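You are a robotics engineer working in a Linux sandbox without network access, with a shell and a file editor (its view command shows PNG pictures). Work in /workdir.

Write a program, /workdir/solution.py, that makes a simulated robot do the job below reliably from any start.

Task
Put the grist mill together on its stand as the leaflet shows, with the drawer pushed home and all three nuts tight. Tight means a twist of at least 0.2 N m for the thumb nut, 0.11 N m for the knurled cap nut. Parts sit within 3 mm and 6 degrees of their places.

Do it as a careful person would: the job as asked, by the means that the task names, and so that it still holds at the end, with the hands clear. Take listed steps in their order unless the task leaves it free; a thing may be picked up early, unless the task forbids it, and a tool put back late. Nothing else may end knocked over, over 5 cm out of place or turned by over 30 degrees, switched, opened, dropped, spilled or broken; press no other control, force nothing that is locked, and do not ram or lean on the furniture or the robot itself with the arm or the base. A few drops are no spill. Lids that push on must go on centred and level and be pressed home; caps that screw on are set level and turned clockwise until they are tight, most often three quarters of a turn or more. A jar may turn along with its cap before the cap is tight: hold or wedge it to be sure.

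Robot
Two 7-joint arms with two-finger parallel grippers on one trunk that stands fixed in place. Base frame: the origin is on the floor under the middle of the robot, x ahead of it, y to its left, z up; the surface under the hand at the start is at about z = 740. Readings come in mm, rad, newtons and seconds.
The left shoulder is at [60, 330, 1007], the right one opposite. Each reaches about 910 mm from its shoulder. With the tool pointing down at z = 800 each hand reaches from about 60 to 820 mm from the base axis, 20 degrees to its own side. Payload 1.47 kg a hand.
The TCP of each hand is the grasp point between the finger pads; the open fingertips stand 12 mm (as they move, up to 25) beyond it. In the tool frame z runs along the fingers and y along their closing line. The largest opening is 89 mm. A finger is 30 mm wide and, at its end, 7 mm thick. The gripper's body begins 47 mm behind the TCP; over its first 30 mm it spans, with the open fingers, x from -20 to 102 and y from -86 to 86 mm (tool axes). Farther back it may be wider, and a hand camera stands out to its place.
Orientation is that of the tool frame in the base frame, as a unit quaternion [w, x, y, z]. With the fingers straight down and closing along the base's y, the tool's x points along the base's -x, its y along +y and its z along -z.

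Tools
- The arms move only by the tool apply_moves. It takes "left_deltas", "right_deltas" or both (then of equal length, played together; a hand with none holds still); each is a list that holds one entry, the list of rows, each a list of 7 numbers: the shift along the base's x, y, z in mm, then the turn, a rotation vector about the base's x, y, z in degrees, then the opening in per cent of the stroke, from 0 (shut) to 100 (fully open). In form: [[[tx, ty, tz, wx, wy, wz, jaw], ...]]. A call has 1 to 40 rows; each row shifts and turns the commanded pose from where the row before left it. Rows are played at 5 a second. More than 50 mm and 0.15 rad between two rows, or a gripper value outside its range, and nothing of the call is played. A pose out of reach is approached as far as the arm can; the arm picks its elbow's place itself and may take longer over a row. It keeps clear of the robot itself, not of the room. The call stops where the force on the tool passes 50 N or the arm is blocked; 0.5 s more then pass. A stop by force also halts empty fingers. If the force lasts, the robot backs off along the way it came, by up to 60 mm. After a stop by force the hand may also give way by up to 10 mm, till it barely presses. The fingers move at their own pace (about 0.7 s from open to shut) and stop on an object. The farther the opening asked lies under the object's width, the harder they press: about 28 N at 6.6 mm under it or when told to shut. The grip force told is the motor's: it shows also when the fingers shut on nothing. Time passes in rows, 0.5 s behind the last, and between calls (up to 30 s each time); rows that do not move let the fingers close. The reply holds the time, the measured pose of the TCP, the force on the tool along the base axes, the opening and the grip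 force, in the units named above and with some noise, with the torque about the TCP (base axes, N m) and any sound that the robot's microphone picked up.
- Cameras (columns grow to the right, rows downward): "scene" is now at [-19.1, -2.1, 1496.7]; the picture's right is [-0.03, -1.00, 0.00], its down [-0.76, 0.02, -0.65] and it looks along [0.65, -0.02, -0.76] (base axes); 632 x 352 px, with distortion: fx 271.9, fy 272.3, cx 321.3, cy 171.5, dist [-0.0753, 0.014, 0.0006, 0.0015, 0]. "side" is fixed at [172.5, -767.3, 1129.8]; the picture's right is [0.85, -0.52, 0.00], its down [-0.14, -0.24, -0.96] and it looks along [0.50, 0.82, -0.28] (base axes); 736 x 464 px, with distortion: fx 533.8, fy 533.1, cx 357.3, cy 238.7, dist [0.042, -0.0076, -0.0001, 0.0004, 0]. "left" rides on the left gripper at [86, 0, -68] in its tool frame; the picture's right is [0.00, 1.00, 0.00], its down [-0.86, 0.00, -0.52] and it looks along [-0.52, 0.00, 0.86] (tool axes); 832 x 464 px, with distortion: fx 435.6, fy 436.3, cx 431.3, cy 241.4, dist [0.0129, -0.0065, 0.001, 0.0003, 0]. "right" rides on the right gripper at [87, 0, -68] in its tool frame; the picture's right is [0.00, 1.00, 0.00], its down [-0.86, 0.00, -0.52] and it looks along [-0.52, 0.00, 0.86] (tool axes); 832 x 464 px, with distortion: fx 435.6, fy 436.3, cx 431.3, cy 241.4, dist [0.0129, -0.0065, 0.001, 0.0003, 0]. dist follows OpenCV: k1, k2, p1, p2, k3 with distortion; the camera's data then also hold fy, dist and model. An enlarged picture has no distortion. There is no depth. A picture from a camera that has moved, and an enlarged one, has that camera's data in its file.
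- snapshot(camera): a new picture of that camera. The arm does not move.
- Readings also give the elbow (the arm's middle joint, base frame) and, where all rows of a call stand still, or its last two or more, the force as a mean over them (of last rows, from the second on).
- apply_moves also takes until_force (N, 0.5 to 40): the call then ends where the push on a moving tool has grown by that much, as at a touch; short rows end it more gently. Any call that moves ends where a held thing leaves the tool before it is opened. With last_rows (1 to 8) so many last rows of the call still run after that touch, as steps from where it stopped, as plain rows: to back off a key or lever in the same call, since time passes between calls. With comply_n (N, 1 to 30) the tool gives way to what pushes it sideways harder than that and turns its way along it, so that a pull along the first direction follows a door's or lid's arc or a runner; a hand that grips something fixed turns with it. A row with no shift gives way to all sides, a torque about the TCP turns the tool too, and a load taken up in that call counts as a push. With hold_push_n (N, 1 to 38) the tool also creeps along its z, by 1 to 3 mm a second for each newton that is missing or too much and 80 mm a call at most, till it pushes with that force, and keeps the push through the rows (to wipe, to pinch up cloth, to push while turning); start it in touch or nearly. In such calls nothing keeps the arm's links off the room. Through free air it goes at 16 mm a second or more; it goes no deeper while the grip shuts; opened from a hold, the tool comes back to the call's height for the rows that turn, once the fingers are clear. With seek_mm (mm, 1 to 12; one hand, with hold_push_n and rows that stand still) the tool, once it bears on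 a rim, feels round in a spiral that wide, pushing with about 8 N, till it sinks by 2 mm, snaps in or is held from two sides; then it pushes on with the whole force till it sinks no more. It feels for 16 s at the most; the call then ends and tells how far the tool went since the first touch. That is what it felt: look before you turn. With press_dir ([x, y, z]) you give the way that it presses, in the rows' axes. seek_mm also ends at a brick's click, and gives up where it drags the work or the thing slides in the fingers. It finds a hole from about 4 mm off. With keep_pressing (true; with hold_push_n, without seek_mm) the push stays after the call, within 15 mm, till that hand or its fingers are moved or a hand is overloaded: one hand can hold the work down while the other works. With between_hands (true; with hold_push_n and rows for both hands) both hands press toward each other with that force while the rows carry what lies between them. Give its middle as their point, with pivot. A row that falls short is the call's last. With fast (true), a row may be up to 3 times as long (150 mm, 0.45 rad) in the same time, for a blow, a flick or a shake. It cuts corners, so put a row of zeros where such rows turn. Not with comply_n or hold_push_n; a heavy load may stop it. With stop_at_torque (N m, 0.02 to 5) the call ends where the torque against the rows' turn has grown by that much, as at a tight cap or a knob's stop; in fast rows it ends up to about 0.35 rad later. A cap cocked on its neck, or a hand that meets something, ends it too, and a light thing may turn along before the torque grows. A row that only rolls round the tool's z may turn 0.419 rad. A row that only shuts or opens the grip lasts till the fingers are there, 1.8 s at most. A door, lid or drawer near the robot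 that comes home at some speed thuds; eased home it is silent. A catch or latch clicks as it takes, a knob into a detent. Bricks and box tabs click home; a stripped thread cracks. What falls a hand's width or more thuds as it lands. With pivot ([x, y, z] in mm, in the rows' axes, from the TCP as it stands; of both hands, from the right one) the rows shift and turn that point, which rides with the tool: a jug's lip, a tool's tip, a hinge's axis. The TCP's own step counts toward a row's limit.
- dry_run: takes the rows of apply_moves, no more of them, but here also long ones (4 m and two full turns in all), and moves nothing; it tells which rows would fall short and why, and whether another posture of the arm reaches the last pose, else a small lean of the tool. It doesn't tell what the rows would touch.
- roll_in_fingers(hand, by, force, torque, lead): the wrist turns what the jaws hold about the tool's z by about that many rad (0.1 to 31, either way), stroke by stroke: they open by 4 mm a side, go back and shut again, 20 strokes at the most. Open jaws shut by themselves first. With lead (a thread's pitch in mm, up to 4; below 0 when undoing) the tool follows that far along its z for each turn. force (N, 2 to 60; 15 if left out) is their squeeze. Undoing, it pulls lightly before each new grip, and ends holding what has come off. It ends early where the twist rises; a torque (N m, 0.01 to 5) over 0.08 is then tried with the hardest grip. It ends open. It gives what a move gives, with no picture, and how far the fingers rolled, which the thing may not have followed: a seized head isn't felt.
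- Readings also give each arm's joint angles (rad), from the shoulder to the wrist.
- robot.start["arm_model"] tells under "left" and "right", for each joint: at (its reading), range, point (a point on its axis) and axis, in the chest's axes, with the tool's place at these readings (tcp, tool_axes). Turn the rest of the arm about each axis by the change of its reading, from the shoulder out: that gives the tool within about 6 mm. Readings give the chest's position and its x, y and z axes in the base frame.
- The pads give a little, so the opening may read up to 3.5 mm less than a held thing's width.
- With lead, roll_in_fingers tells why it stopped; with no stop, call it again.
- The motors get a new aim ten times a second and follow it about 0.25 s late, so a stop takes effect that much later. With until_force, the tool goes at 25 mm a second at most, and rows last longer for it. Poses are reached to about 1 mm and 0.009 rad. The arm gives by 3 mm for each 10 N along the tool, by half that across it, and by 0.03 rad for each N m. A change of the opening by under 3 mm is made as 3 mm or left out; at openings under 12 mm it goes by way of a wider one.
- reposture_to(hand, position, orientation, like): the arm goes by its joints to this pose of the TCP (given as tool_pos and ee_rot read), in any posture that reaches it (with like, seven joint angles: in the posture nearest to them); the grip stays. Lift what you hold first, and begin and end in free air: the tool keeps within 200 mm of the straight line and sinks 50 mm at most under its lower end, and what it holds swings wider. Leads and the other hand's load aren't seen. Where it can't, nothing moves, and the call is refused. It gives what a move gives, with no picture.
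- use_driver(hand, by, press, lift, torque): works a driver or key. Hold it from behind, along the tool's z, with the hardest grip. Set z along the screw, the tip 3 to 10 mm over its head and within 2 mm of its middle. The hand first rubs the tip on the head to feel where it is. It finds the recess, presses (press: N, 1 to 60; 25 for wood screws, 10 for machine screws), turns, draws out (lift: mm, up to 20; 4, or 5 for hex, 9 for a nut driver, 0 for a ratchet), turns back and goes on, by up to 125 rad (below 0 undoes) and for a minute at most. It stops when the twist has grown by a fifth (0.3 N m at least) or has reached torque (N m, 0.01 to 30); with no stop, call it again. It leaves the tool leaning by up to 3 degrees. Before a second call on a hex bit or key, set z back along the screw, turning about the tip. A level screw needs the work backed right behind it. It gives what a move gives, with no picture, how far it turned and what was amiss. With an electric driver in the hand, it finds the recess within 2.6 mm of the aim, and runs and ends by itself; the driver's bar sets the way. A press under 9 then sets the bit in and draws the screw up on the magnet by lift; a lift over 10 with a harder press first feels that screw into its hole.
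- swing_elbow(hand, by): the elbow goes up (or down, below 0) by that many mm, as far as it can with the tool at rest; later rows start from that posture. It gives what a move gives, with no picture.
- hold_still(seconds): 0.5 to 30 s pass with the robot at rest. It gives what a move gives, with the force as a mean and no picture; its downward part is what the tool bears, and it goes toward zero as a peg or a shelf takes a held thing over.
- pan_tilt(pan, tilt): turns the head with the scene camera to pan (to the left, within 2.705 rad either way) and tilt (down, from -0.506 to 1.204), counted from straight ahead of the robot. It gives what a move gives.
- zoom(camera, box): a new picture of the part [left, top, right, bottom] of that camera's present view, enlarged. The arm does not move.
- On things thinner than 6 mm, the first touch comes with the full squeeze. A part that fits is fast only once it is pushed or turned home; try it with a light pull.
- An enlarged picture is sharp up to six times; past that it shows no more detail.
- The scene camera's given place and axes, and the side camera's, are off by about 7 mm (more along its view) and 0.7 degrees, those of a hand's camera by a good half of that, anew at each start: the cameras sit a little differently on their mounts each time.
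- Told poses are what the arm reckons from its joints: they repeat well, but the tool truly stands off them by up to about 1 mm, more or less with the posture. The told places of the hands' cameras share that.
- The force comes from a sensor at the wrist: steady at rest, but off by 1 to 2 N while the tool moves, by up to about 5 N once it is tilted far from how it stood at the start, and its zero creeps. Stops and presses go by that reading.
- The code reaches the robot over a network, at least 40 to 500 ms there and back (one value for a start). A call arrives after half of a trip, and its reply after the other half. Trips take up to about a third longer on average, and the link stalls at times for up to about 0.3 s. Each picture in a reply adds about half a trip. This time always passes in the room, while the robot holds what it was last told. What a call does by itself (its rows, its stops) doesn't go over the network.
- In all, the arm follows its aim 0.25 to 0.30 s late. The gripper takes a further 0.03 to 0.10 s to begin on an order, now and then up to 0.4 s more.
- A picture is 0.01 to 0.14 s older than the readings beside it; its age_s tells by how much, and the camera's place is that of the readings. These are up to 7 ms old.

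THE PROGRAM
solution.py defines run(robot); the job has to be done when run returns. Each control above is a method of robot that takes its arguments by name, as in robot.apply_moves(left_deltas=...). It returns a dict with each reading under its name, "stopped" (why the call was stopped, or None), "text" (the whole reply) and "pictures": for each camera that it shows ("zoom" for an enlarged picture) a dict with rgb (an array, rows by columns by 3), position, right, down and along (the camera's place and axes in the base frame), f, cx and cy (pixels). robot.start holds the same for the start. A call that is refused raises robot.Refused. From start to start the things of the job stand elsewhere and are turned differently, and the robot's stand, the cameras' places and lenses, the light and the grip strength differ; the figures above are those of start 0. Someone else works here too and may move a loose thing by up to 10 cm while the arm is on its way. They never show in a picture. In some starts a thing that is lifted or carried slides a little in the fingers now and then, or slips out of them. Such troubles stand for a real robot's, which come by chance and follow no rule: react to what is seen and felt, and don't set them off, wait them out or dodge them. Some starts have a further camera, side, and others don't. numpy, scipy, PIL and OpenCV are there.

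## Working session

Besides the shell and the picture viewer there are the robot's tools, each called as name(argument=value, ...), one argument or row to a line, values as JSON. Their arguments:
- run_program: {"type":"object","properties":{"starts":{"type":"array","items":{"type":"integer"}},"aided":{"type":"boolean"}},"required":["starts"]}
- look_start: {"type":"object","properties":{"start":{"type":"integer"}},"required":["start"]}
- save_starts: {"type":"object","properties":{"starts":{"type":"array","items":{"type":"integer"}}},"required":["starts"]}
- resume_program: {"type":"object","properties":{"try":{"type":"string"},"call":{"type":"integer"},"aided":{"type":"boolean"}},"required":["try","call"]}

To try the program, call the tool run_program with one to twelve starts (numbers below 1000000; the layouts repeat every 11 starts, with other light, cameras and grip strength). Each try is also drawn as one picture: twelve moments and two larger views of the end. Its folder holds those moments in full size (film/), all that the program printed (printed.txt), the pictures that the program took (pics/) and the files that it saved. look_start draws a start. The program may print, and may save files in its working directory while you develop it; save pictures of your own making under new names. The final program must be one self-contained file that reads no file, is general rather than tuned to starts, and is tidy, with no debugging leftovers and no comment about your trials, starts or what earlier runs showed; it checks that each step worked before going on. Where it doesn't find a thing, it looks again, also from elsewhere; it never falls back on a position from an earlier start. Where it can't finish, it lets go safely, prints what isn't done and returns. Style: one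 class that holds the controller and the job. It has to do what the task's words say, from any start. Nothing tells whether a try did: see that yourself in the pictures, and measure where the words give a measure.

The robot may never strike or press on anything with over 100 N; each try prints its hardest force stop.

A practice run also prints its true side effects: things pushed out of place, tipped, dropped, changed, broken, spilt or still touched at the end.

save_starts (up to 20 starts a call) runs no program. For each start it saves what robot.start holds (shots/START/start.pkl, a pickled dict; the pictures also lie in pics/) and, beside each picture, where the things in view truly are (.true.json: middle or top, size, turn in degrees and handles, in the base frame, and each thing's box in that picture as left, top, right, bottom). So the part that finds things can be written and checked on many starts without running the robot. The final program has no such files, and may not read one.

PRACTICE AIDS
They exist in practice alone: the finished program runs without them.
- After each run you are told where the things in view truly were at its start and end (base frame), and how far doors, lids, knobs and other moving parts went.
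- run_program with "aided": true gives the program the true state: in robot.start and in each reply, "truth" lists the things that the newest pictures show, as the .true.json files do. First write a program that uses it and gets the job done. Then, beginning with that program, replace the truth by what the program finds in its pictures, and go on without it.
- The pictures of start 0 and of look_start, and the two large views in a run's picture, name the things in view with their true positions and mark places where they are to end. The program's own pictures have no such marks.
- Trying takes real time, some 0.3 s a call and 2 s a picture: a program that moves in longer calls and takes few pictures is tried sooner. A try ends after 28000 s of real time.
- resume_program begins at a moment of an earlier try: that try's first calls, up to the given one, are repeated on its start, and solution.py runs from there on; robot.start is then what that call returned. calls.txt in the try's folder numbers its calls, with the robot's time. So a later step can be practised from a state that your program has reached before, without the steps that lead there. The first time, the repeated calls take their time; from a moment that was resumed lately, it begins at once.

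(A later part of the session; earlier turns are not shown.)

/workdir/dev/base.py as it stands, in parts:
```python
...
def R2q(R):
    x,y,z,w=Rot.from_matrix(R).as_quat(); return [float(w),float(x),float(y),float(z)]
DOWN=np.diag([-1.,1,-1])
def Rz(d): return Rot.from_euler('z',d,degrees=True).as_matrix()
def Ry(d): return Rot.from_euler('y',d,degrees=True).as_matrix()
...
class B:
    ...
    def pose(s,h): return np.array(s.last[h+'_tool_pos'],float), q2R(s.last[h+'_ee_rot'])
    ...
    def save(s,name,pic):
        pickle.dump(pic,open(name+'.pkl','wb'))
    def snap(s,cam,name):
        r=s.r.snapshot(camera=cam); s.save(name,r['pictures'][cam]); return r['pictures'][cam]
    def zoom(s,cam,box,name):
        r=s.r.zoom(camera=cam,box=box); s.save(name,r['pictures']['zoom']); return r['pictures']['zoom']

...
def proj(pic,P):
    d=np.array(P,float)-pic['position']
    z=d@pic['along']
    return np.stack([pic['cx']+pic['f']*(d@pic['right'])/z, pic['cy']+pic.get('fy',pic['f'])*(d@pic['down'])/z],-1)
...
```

View /workdir/v/a.png

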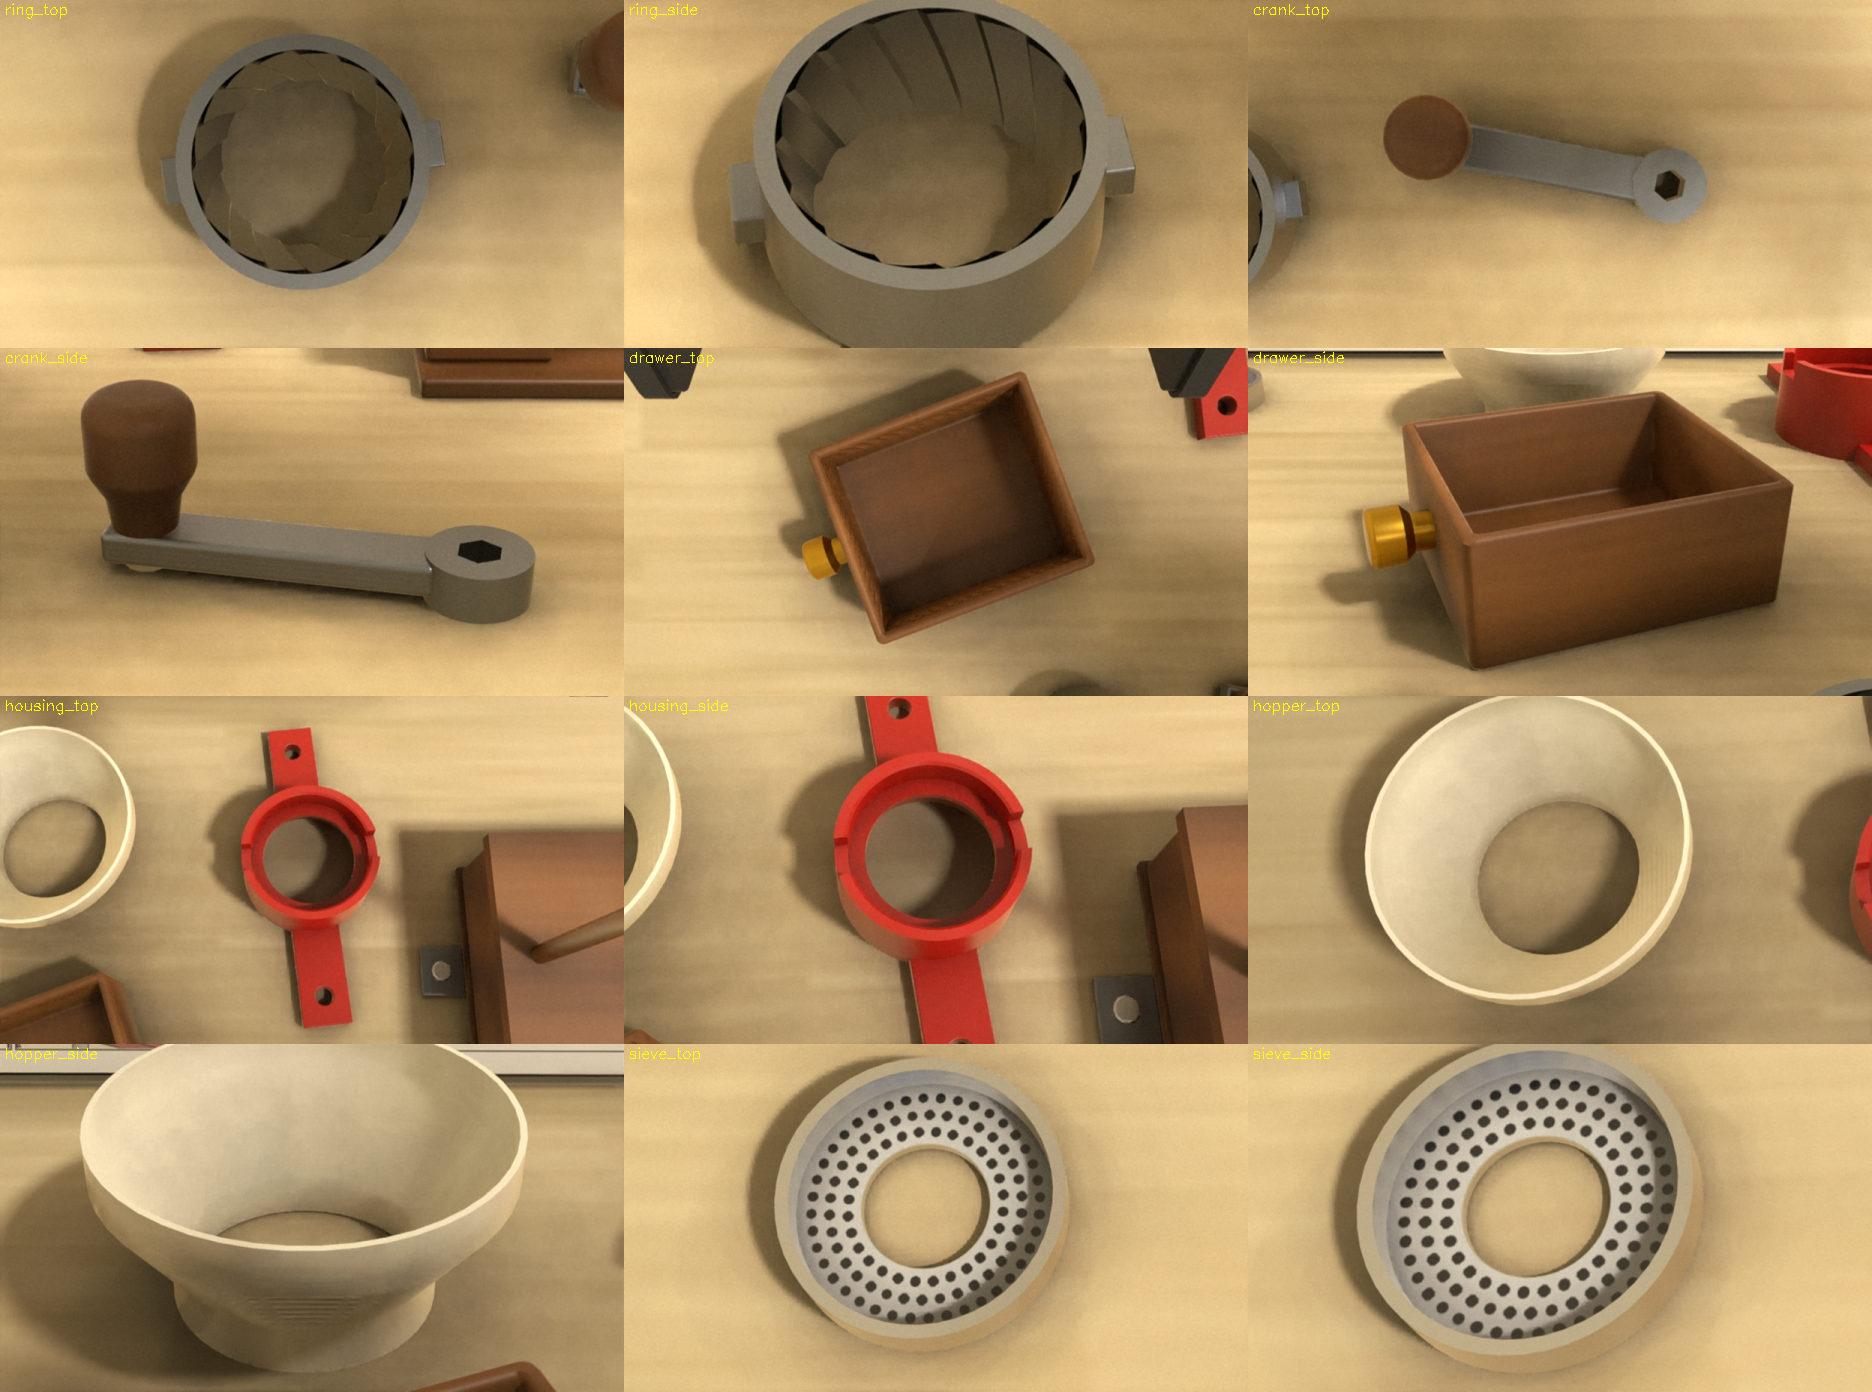

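View /workdir/v/b.png

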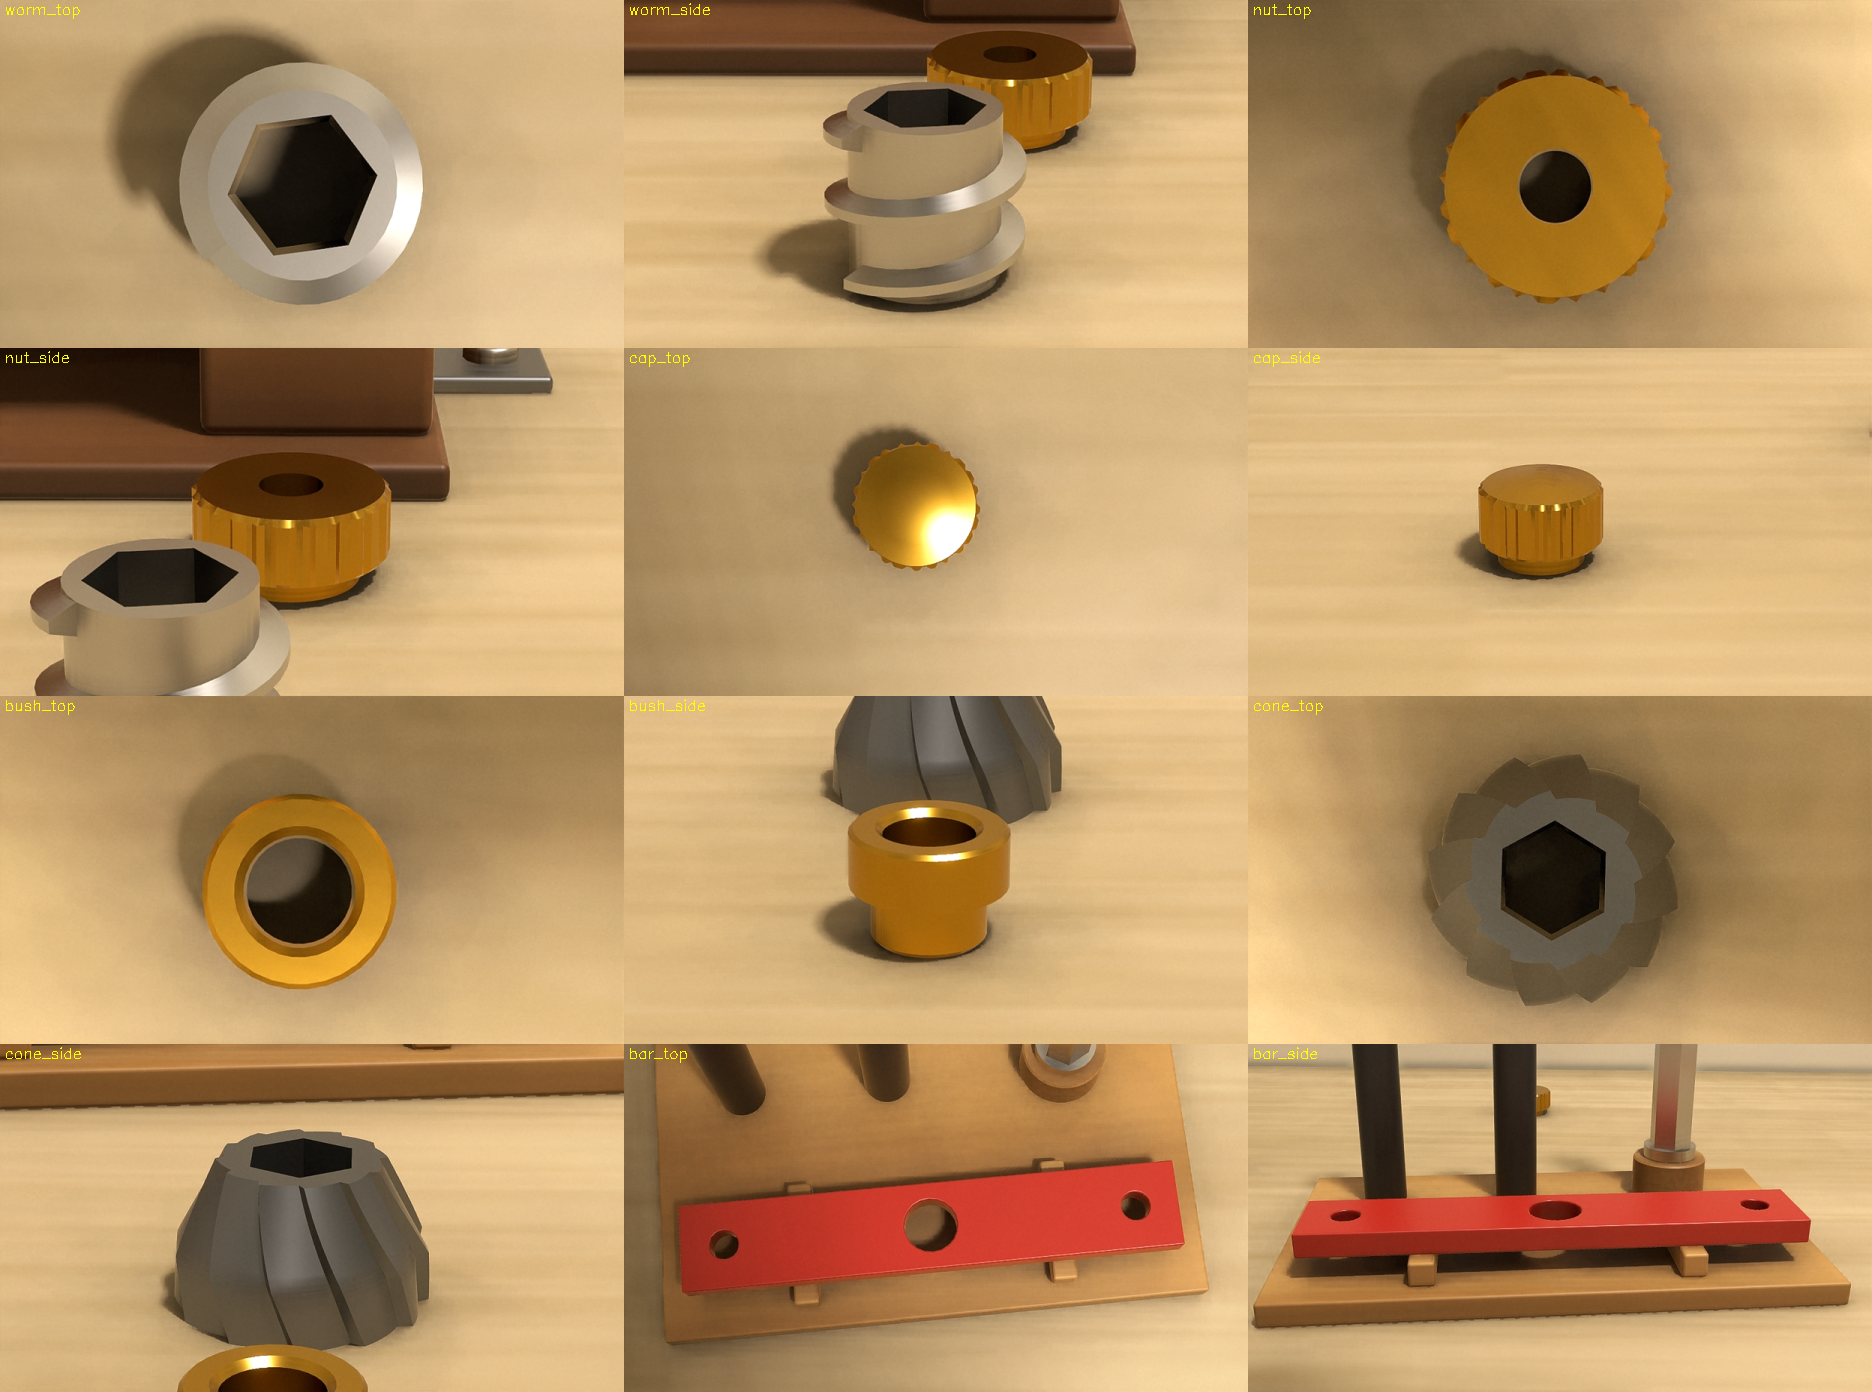

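View /workdir/v/c.png

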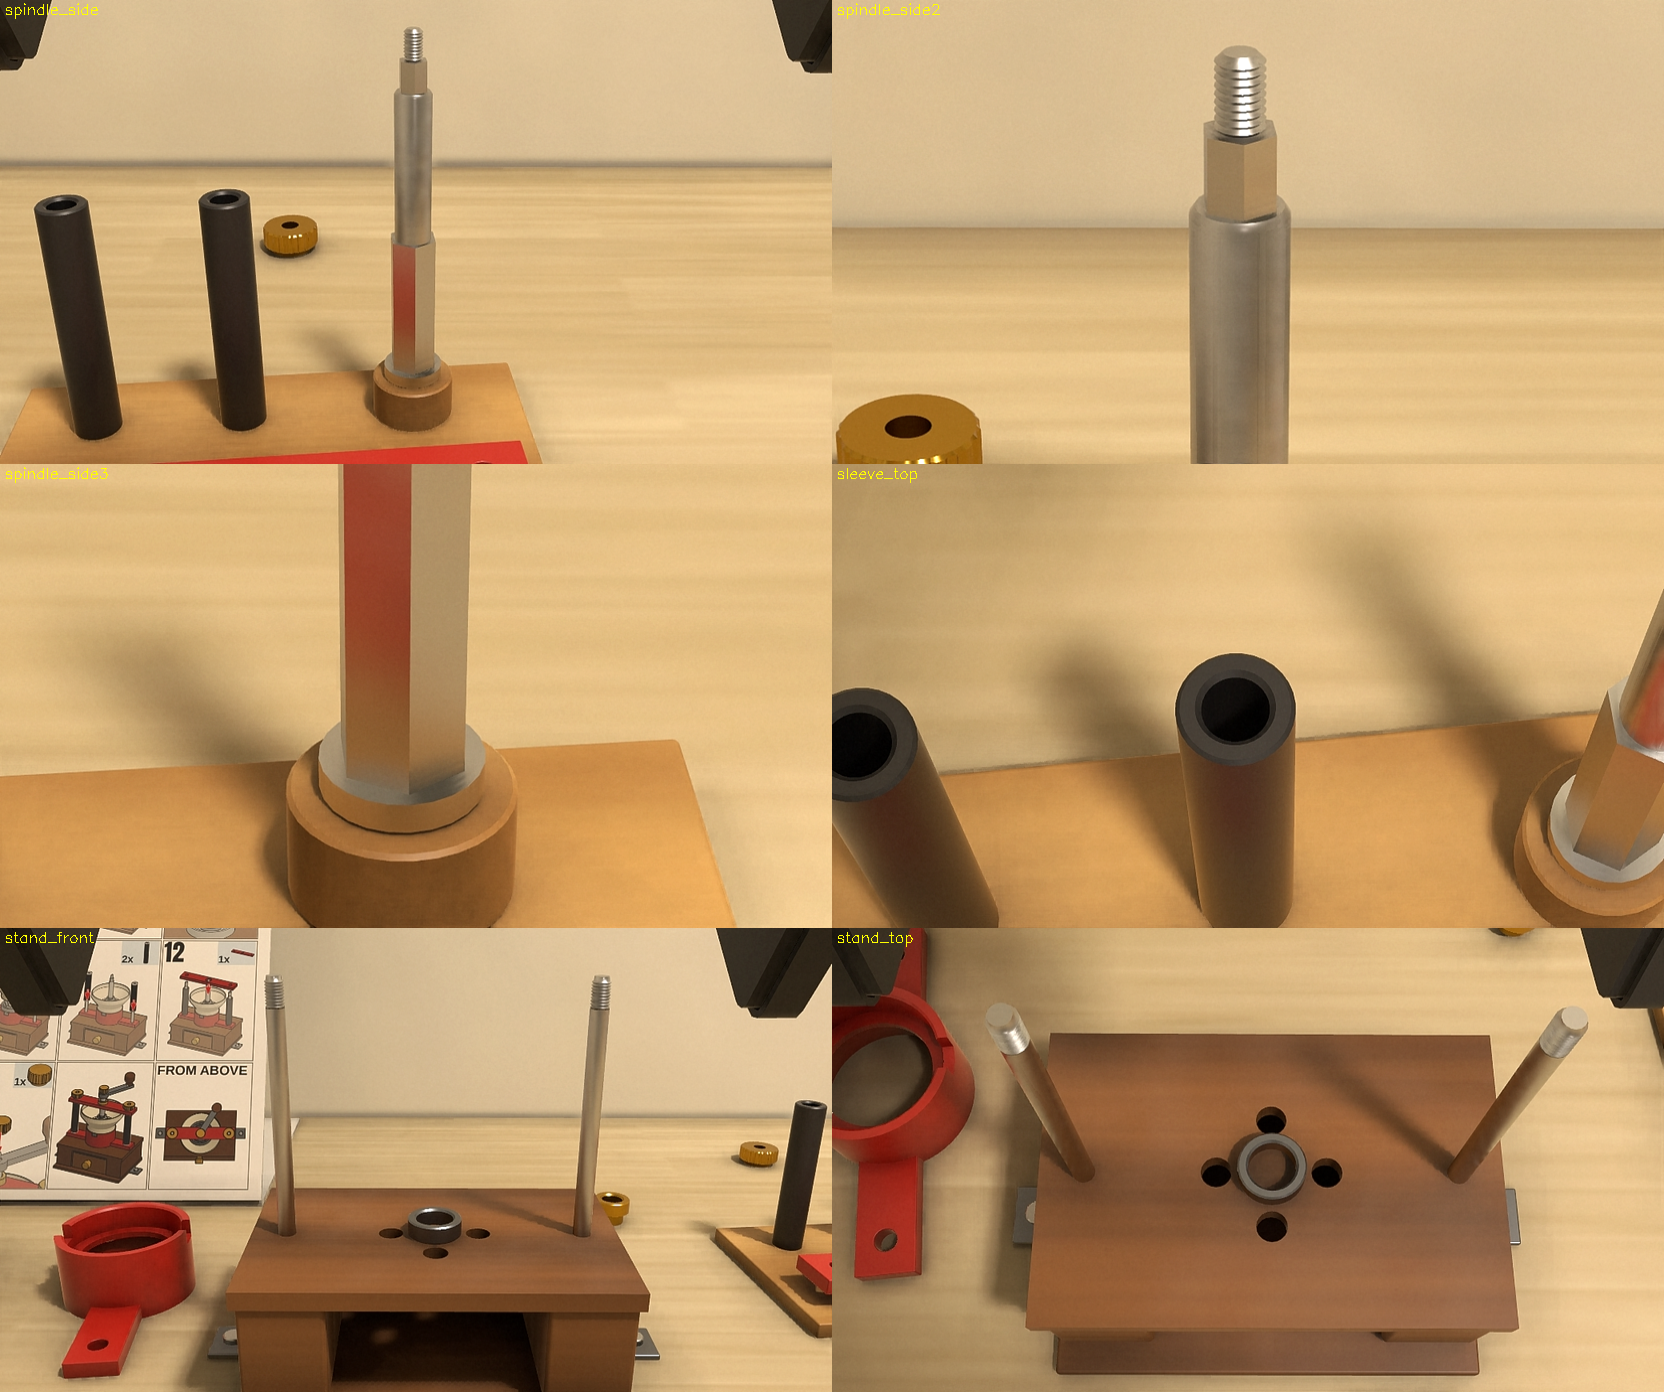

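```bash
cd /workdir; cat > dev/kin.py <<'EOF'
class Kin:
    def __init__(s,model,start):
        s.at=np.array(model['at']); s.lim=np.array(model['range'])
        C=np.array(start['chest axes'],float).T; o=np.array(start['chest position'],float)
        s.pt=np.array(model['point'])@C.T+o; s.ax=np.array(model['axis'])@C.T
        s.ax/=np.linalg.norm(s.ax,axis=1)[:,None]
        s.tcp=C@np.array(model['tcp'])+o
        s.R=Rot.from_matrix(C@np.array(model['tool_axes']).T).as_matrix()
    def fk(s,q):
        R=np.eye(3); t=np.zeros(3); P=[];A=[]
        Rs=Rot.from_rotvec(s.ax*(np.array(q)-s.at)[:,None]).as_matrix()
        for i in range(7):
            p=R@s.pt[i]+t; P.append(p); A.append(R@s.ax[i])
            R=R@Rs[i]; t=p-R@s.pt[i]
        return R@s.tcp+t,R@s.R,np.array(P),np.array(A)
    def ik(s,p,R,q0,it=60):
        q=np.array(q0,float)
        for k in range(it):
            pp,RR,P,A=s.fk(q)
            e=np.r_[(p-pp)/300,Rot.from_matrix(R@RR.T).as_rotvec()]
            if np.abs(e).max()<1e-4: break
            J=np.vstack([np.cross(A,pp-P).T/300,A.T])
            dq=J.T@np.linalg.solve(J@J.T+1e-4*np.eye(6),e)
            q=np.clip(q+dq*min(1,0.3/np.abs(dq).max()),s.lim[:,0],s.lim[:,1])
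        return q,np.abs(e).max()
EOF
cat dev/base.py dev/kin.py > solution.py; cat >> solution.py <<'EOF'
def run(robot):
    b=B(robot); S=robot.start['pictures']['side']
    def jl(h,tag=''): print('   ',tag,b.last[h+'_joint angles'],b.last[h+'_elbow'],b.last[h+'_tool_pos'],b.last['time_s'])
    z=S['down']; c=S['position']+S['along']*520+z*110
    for nm,x in (('a',-S['along']),('b',-S['right'])):
        R=Rot.from_matrix(np.stack([x,np.cross(z,x),z],1)).as_matrix()
        if nm=='b': R=Rot.from_matrix(np.stack([S['right'],np.cross(z,S['right']),z],1)).as_matrix()
        if nm=='a': R=Rot.from_matrix(np.stack([S['along'],np.cross(z,S['along']),z],1)).as_matrix()
        K=Kin(robot.start['arm_model']['right'],robot.start)
        try:
            b.last=robot.reposture_to(hand='right',position=list(map(float,c)),orientation=R2q(R)); print(b.last['text'][-300:])
        except robot.Refused as e: print('refused',e); continue
        jl('right','rep'); print(K.fk(b.last['right_joint angles'])[0])
        for jaw in (100,60,25,0):
            b.last=robot.apply_moves(right_deltas=[[[0,0,0,0,0,0,jaw]]]); jl('right',str(b.last['right_gripper_width']))
            p=b.zoom('side',[357-190,238-90,357+190,238+150],'g'); p['tool']=b.pose('right'); p['w']=b.last['right_gripper_width']; b.save('grip_%s%d'%(nm,jaw),p)
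            if nm=='a': p=b.snap('right','g'); p['tool']=b.pose('right'); p['w']=b.last['right_gripper_width']; b.save('own%d'%jaw,p)
        p=b.snap('side','g'); p['tool']=b.pose('right'); b.save('arm_'+nm,p)
        b.last=robot.apply_moves(right_deltas=[[[0,0,0,0,0,0,100]]])
    K=Kin(robot.start['arm_model']['left'],robot.start); jl('left')
    p0=b.pose('left')[0]
    cmd=np.zeros(3)
    for d in ([0,0,0],[0,0,0],[10,0,0],[0,0,0],[.3,0,0],[.3,0,0],[-.3,0,0],[-.3,0,0],[0,.3,0],[0,.3,0],[0,0,-1],[0,0,-1],[0,0,-1],[0,0,-20],[0,0,-20],[0,0,20],[0,0,0],[0,0,0]):
        b.last=robot.apply_moves(left_deltas=[[[*d,0,0,0,100]]]); cmd+=d
        print(d,np.round(b.pose('left')[0]-p0-cmd,1),np.round(Rot.from_matrix(b.pose('left')[1]@DOWN.T).as_rotvec(degrees=True),2),b.last['left_ft_force']); jl('left')
    for p,R in (([550,150,950],DOWN),([550,0,900],Ry(-30)@DOWN),([450,300,880],Rz(60)@DOWN)):
        p=np.array(p,float)
        q,e=K.ik(p,R,[0.3,0,-0.1,1.5,0,1.4,-2.5]); print('plan',np.round(q,3),e)
        try: b.last=robot.reposture_to(hand='left',position=list(p),orientation=R2q(R),like=list(map(float,q)))
        except robot.Refused as e: print('refused',e); continue
        jl('left','rep'); print(K.fk(b.last['left_joint angles'])[0])
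        for k in range(2):
            b.last=robot.apply_moves(left_deltas=[[[0,0,0,0,0,0,100]]*5]); jl('left','still')
        for k in range(2):
            b.last=robot.apply_moves(left_deltas=[[[0,0,5,0,0,0,100]]*5]); jl('left','up')
        for k in range(2):
            b.last=robot.apply_moves(left_deltas=[[[0,0,-5,0,0,0,100]]*5]); jl('left','dn')
        b.last=robot.apply_moves(left_deltas=[[[0,0,20,0,0,0,100]]*4]); jl('left','up')
    r=robot.dry_run(left_deltas=[[[500,0,0,0,0,0,100]]]); print(r)
    r=robot.dry_run(left_deltas=[[[50,0,0,0,0,0,100]]]); print(r)
EOF
```

```text
(no output)
```

run_program(
  starts=[0],
)

```text
start 0: the program ran to its end; ended at 105 s after 70 calls; force stops 0; side effects: none; picture: runs/005_start0/film.png
truly, at the start (base frame, mm): grits drawer middle [565.0, 263.0, 760.0], turned -160.0 degrees; sieve ring middle [719.0, 437.0, 745.0], turned 85.0 degrees; brass bush middle [494.0, -316.0, 748.0], turned -40.0 degrees; brass bush middle [771.0, -146.0, 748.0], turned 152.0 degrees; mill spindle middle [731.0, -345.0, 816.0], turned -84.0 degrees; cone burr middle [553.0, -319.0, 751.0], turned 148.0 degrees; feed worm middle [481.0, -74.0, 752.0], turned 128.0 degrees; burr housing middle [681.0, 130.0, 758.0], turned 6.0 degrees; ring burr middle [455.0, 190.0, 751.0], turned 8.0 degrees; enamel hopper middle [693.0, 264.0, 763.0], turned 86.0 degrees; spacer sleeve middle [720.0, -236.0, 790.0], turned -84.0 degrees; spacer sleeve middle [725.0, -286.0, 790.0], turned -84.0 degrees; bridge bar middle [671.0, -301.0, 760.0], turned -84.0 degrees; mill crank middle [469.0, 83.0, 759.0], turned 79.0 degrees; thumb nut middle [537.0, -88.0, 746.0], turned -12.0 degrees; thumb nut middle [879.0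, -284.0, 746.0], turned 175.0 degrees
truly, at the end (base frame, mm): grits drawer middle [565.0, 263.0, 760.0], turned -160.0 degrees; sieve ring middle [719.0, 437.0, 745.0], turned 85.0 degrees; brass bush middle [494.0, -316.0, 748.0], turned -40.0 degrees; brass bush middle [771.0, -146.0, 748.0], turned 152.0 degrees; mill spindle middle [731.0, -345.0, 816.0], turned -84.0 degrees; cone burr middle [553.0, -319.0, 751.0], turned 148.0 degrees; feed worm middle [481.0, -74.0, 752.0], turned 128.0 degrees; burr housing middle [681.0, 130.0, 758.0], turned 6.0 degrees; ring burr middle [455.0, 190.0, 751.0], turned 8.0 degrees; enamel hopper middle [693.0, 264.0, 763.0], turned 86.0 degrees; spacer sleeve middle [720.0, -236.0, 790.0], turned -84.0 degrees; spacer sleeve middle [725.0, -286.0, 790.0], turned -84.0 degrees; bridge bar middle [671.0, -301.0, 760.0], turned -84.0 degrees; mill crank middle [469.0, 83.0, 759.0], turned 79.0 degrees; thumb nut middle [537.0, -88.0, 746.0], turned -12.0 degrees; thumb nut middle [879.0, -284.0, 746.0], turned 175.0 degrees
.002, 1.314, -2.789] [149.0, 296.9, 1289.1] [550.0, 149.7, 1030.4] 70.8
plan [ 0.534  0.264  0.119  2.052 -0.74   0.51  -1.901] 8.338261616371138e-06
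    rep [0.552, 0.264, 0.099, 2.053, -0.735, 0.506, -1.904] [165.1, 259.0, 1275.9] [550.2, 0.1, 900.0] 73.2
[5.50548642e+02 4.19213490e-01 8.99903201e+02]
    still [0.552, 0.264, 0.101, 2.053, -0.733, 0.506, -1.906] [165.1, 259.0, 1275.9] [550.2, 0.1, 900.0] 75.2
    still [0.552, 0.264, 0.101, 2.053, -0.733, 0.506, -1.906] [165.1, 259.0, 1275.9] [550.2, 0.1, 900.0] 77.2
    up [0.538, 0.22, 0.124, 2.04, -0.675, 0.555, -1.965] [155.0, 265.9, 1282.0] [549.7, -0.1, 924.9] 79.3
    up [0.529, 0.183, 0.141, 2.018, -0.621, 0.606, -2.023] [146.0, 270.8, 1286.0] [550.4, 0.4, 950.7] 81.4
    dn [0.534, 0.222, 0.127, 2.039, -0.677, 0.555, -1.965] [156.0, 266.1, 1280.9] [550.0, -0.4, 924.9] 83.4
    dn [0.543, 0.264, 0.11, 2.053, -0.737, 0.508, -1.902] [165.9, 259.9, 1276.0] [550.3, -0.0, 900.0] 85.5
    up [0.511, 0.145, 0.168, 1.983, -0.567, 0.672, -2.082] [136.9, 276.9, 1288.9] [549.7, 0.2, 979.6] 87.3
plan [ 0.215 -0.138 -0.136  2.46  -0.025  0.818 -1.998] 2.3716981819970367e-08
    rep [0.183, -0.14, -0.108, 2.461, -0.016, 0.817, -2.007] [72.0, 333.9, 1304.0] [449.4, 300.6, 880.2] 89.4
[450.22030731 300.59900397 880.82723078]
    still [0.185, -0.138, -0.108, 2.461, -0.019, 0.819, -2.007] [71.9, 333.1, 1304.1] [449.6, 300.2, 880.3] 91.6
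    still [0.185, -0.138, -0.108, 2.461, -0.019, 0.819, -2.007] [71.9, 333.1, 1304.1] [449.6, 300.2, 880.3] 93.6
    up [0.183, -0.182, -0.106, 2.424, -0.023, 0.897, -2.004] [59.0, 335.8, 1304.9] [450.2, 300.2, 905.0] 95.7
    up [0.183, -0.22, -0.105, 2.382, -0.026, 0.976, -2.0] [47.9, 338.0, 1304.0] [450.0, 300.5, 930.3] 97.8
    dn [0.185, -0.182, -0.106, 2.424, -0.023, 0.897, -2.004] [60.0, 336.0, 1305.0] [450.1, 300.3, 904.8] 99.9
    dn [0.185, -0.136, -0.11, 2.461, -0.019, 0.817, -2.007] [73.0, 333.0, 1304.0] [449.8, 300.5, 879.6] 101.9
    up [0.187, -0.257, -0.101, 2.328, -0.028, 1.068, -1.997] [37.2, 340.0, 1304.0] [449.5, 299.6, 960.2] 103.7
{'stopped': None, 'text': 'left hand would fall short: row 1 (row 1: the arm is stretched; short by 197.0 mm and 0.0 rad; no clear posture reaches the last pose from here)', 'left hand would fall short': 'row 1 (row 1: the arm is stretched; short by 197.0 mm and 0.0 rad; no clear posture reaches the last pose from here)', 'pictures': {}}
{'stopped': None, 'text': 'every row is in reach', 'every row is in reach': '', 'pictures': {}}
```

```bash
cd /workdir; head -75 runs/005_start0/printed.txt | cut -c1-150; python3 - <<'EOF'
import pickle,numpy as np,cv2,sys
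sys.path.insert(0,'dev')
from base import *
from PIL import Image
R='runs/005_start0/'
ims=[]
for n in ['a100','a60','a25','a0','b100','b0']:
    p=pickle.load(open(R+'grip_%s.pkl'%n,'rb')); t,Rm=p['tool']
    s=3.0
    U,V=np.meshgrid(np.arange(-100,120,1/s),np.arange(-170,50,1/s))
    P=t+(U[...,None]*(Rm[:,1] if n[0]=='a' else Rm[:,0]))+V[...,None]*Rm[:,2]
    uv=proj(p,P).astype(np.float32)
    im=cv2.remap(p['rgb'],uv[...,0],uv[...,1],cv2.INTER_CUBIC)
    im=(255*(im/255.)**0.55).astype(np.uint8).copy()
    for u in range(-100,120,20):
        for v in range(-160,50,20):
            cv2.drawMarker(im,(int((u+100)*s),int((v+170)*s)),(255,0,0) if u or v else (0,255,0),cv2.MARKER_CROSS,6)
    cv2.putText(im,n+' w=%s'%p['w'],(4,14),0,0.5,(255,255,0),1)
    ims.append(im)
Image.fromarray(np.vstack([np.hstack(ims[:3]),np.hstack(ims[3:])])).save('v/a.png')
EOF
```

```text
ght_gripper_width: 89.0
right_grip_force: 0.0
right_joint angles: [-0.257, -0.133, 0.276, 2.438, -0.236, 0.998, -0.862]
right_elbow: [74.1, -319.0, 1303.9]
chest position: [0.2, 0.1, 1007.0]
chest axes: [[1.0, -0.0001, -0.0001], [0.0001, 1.0, 0.0], [0.0001, 0.0, 1.0]]
head pan, tilt: [-0.024, 0.862]
    rep [-0.257, -0.133, 0.276, 2.438, -0.236, 0.998, -0.862] [74.1, -319.0, 1303.9] [417.4, -367.5, 879.6] 2.8
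[ 417.9699234  -367.2877759   879.74851156]
    89.0 [-0.255, -0.134, 0.274, 2.438, -0.236, 1.0, -0.862] [74.1, -319.0, 1303.9] [417.6, -367.2, 880.1] 4.2
    52.8 [-0.255, -0.134, 0.274, 2.438, -0.236, 1.0, -0.862] [74.1, -319.0, 1303.9] [417.6, -367.2, 880.0] 7.4
    22.1 [-0.255, -0.134, 0.274, 2.438, -0.236, 1.0, -0.862] [74.1, -319.0, 1303.9] [417.6, -367.2, 880.0] 10.8
    0.0 [-0.255, -0.134, 0.274, 2.438, -0.236, 1.0, -0.862] [74.1, -319.0, 1303.9] [417.6, -367.2, 880.0] 13.8
, 0.04, -0.02]
right_gripper_width: 88.3
right_grip_force: 0.1
right_joint angles: [-1.368, -0.581, 1.332, 2.428, 0.36, 1.033, 0.223]
right_elbow: [79.9, -172.2, 1259.0]
chest position: [0.1, 0.2, 1007.0]
chest axes: [[1.0, 0.0, 0.0], [0.0, 1.0, 0.0], [0.0, 0.0, 1.0]]
head pan, tilt: [-0.024, 0.862]
    rep [-1.368, -0.581, 1.332, 2.428, 0.36, 1.033, 0.223] [79.9, -172.2, 1259.0] [418.1, -367.7, 879.6] 20.4
[ 418.11211783 -367.07073232  879.57109403]
    89.0 [-1.367, -0.581, 1.33, 2.428, 0.358, 1.033, 0.222] [79.1, -172.0, 1259.0] [418.4, -367.5, 880.1] 21.7
    53.8 [-1.367, -0.581, 1.33, 2.428, 0.358, 1.033, 0.222] [79.1, -172.0, 1259.0] [418.4, -367.5, 880.1] 24.1
    22.7 [-1.367, -0.581, 1.33, 2.428, 0.358, 1.033, 0.222] [79.1, -172.0, 1259.0] [418.4, -367.5, 880.1] 26.4
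    0.0 [-1.367, -0.581, 1.33, 2.428, 0.358, 1.033, 0.222] [79.1, -172.0, 1259.0] [418.4, -367.5, 880.1] 28.6
     [0.986, -0.485, -0.349, 2.124, -0.162, 1.477, -2.452] [23.9, 417.9, 1288.9] [359.3, 157.0, 1087.2] 31.9
[0, 0, 0] [0. 0. 0.] [ 0.   -0.11  0.  ] [-0.1, 0.0, 0.4]
     [0.986, -0.485, -0.349, 2.124, -0.162, 1.477, -2.452] [23.9, 417.9, 1288.9] [359.3, 157.0, 1087.2] 33.1
[0, 0, 0] [0. 0. 0.] [ 0.   -0.11  0.  ] [-0.6, -0.4, 0.2]
     [0.986, -0.485, -0.349, 2.124, -0.162, 1.477, -2.452] [23.9, 417.9, 1288.9] [359.3, 157.0, 1087.2] 34.4
[10, 0, 0] [ 0.4 -0.2  0.1] [ 0.   -0.11  0.  ] [-0.2, -0.3, 0.0]
     [0.986, -0.454, -0.367, 2.1, -0.159, 1.47, -2.471] [29.0, 411.1, 1292.0] [369.7, 156.8, 1087.3] 35.6
[0, 0, 0] [ 0.2 -0.3  0. ] [ 0.   -0.11  0.  ] [0.0, -0.4, -0.2]
     [0.986, -0.456, -0.367, 2.1, -0.159, 1.47, -2.47] [29.0, 411.1, 1292.0] [369.5, 156.7, 1087.2] 36.9
[0.3, 0, 0] [-0.1 -0.3  0. ] [ 0.   -0.11  0.  ] [-0.3, -0.4, 0.3]
     [0.986, -0.456, -0.367, 2.1, -0.159, 1.47, -2.47] [29.0, 411.1, 1292.0] [369.5, 156.7, 1087.2] 38.1
[0.3, 0, 0] [-0.4 -0.3  0. ] [ 0.   -0.11  0.  ] [0.1, -0.3, -0.1]
     [0.986, -0.456, -0.367, 2.1, -0.159, 1.47, -2.47] [29.0, 411.1, 1292.0] [369.5, 156.7, 1087.2] 39.3
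[-0.3, 0, 0] [-0.1 -0.3  0. ] [ 0.   -0.11  0.  ] [-0.1, -0.2, -0.2]
     [0.986, -0.456, -0.367, 2.1, -0.159, 1.47, -2.47] [29.0, 411.1, 1292.0] [369.5, 156.7, 1087.2] 40.6
[-0.3, 0, 0] [ 0.2 -0.3  0. ] [ 0.   -0.11  0.  ] [0.0, -0.2, 0.2]
     [0.986, -0.456, -0.367, 2.1, -0.159, 1.47, -2.47] [29.0, 411.1, 1292.0] [369.5, 156.7, 1087.2] 41.9
[0, 0.3, 0] [0.3 0.5 0.1] [ 0.   -0.11  0.  ] [0.0, 0.2, -0.1]
     [0.986, -0.457, -0.367, 2.101, -0.161, 1.47, -2.471] [29.0, 412.0, 1292.0] [369.6, 157.8, 1087.3] 43.1
[0, 0.3, 0] [0.2 0.2 0.1] [ 0.   -0.11  0.  ] [-0.1, 0.1, -0.1]
     [0.986, -0.457, -0.367, 2.101, -0.161, 1.47, -2.471] [29.0, 412.0, 1292.0] [369.5, 157.8, 1087.3] 44.4
[0, 0, -1] [ 0.2  0.1 -0.2] [ 0.   -0.11  0.  ] [0.1, 0.1, 0.2]
     [0.984, -0.457, -0.367, 2.105, -0.161, 1.468, -2.471] [27.9, 412.0, 1292.0] [369.5, 157.7, 1086.0] 45.6
[0, 0, -1] [0.1 0.1 0. ] [ 0.   -0.11  0.  ] [-0.1, -0.3, 0.2]
     [0.984, -0.457, -0.367, 2.108, -0.161, 1.464, -2.471] [28.1, 412.3, 1291.0] [369.4, 157.7, 1085.2] 46.8
[0, 0, -1] [0.3 0.2 0. ] [ 0.   -0.11  0.  ] [0.0, 0.0, 0.2]
     [0.984, -0.459, -0.367, 2.11, -0.161, 1.463, -2.471] [28.1, 412.3, 1291.0] [369.6, 157.8, 1084.2] 48.1
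[0, 0, -20] [-0.5 -0.3  0.2] [ 0.   -0.11  0.  ] [0.0, -0.2, 0.0]
     [0.981, -0.464, -0.37, 2.173, -0.166, 1.407, -2.468] [26.9, 413.1, 1291.1] [368.8, 157.3, 1064.4] 49.4
[0, 0, -20] [ 0.  -0.1 -0.3] [ 0.   -0.11  0.  ] [-0.1, -0.1, -0.2]
     [0.976, -0.464, -0.377, 2.231, -0.171, 1.349, -2.468] [26.9, 413.1, 1291.1] [369.3, 157.5, 1043.9] 50.6
[0, 0, 20] [-0.4  0.1 -0.3] [-0.11 -0.11  0.  ] [0.5, 0.1, -0.3]
     [0.976, -0.466, -0.368, 2.175, -0.166, 1.405, -2.47] [26.9, 413.1, 1291.1] [368.9, 157.7, 1063.9] 51.9
[0, 0, 0] [-0.4  0.1 -0.3] [ 0.   -0.11  0.  ] [0.2, 0.0, -0.1]
     [0.976, -0.464, -0.368, 2.173, -0.164, 1.405, -2.47] [26.9, 413.1, 1291.1] [368.9, 157.7, 1063.9] 53.2
[0, 0, 0] [-0.4  0.1 -0.2] [ 0.   -0.11  0.  ] [0.3, 0.1, 0.1]
     [0.976, -0.464, -0.368, 2.173, -0.164, 1.405, -2.47] [26.9, 413.1, 1291.1] [368.9, 157.7, 1064.0] 54.4
plan [ 0.378  0.188 -0.027  1.86   0.006  1.094 -2.793] 1.3088511839972247e-06
    rep [0.37, 0.19, -0.019, 1.857, 0.003, 1.098, -2.793] [159.9, 291.8, 1285.0] [549.9, 150.3, 949.6] 56.4
[549.988625   150.26787092 949.67526802]
    still [0.372, 0.188, -0.019, 1.859, 0.003, 1.094, -2.793] [159.9, 291.8, 1285.0] [550.0, 149.9, 950.0] 58.5
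    still [0.372, 0.188, -0.019, 1.859, 0.003, 1.094, -2.793] [159.9, 291.8, 1285.0] [550.0, 149.9, 950.0] 60.6
    up [0.368, 0.168, -0.017, 1.812, 0.002, 1.161, -2.791] [153.8, 294.9, 1286.9] [550.1, 150.0, 975.3] 62.7
    up [0.365, 0.155, -0.014, 1.756, 0.002, 1.23, -2.791] [151.0, 296.0, 1288.0] [549.7, 150.3, 1000.4] 64.7
    dn [0.363, 0.169, -0.01, 1.812, 0.002, 1.162, -2.791] [154.9, 295.1, 1287.0] [550.0, 149.9, 974.8] 66.8
    dn [0.36, 0.188, -0.009, 1.859, 0.0, 1.094, -2.791] [159.9, 293.0, 1285.0] [550.3, 149.8, 949.9] 68.9
    up [0.353, 0.147, 0.0, 1.681, -0.002, 1.314, -2.789] [149.0, 296.9, 1289.1] [550.0, 149.7, 1030.4] 70.8
plan [ 0.534  0.264  0.119  2.052 -0.74   0.51  -1.901] 8.338261616371138e-06
```

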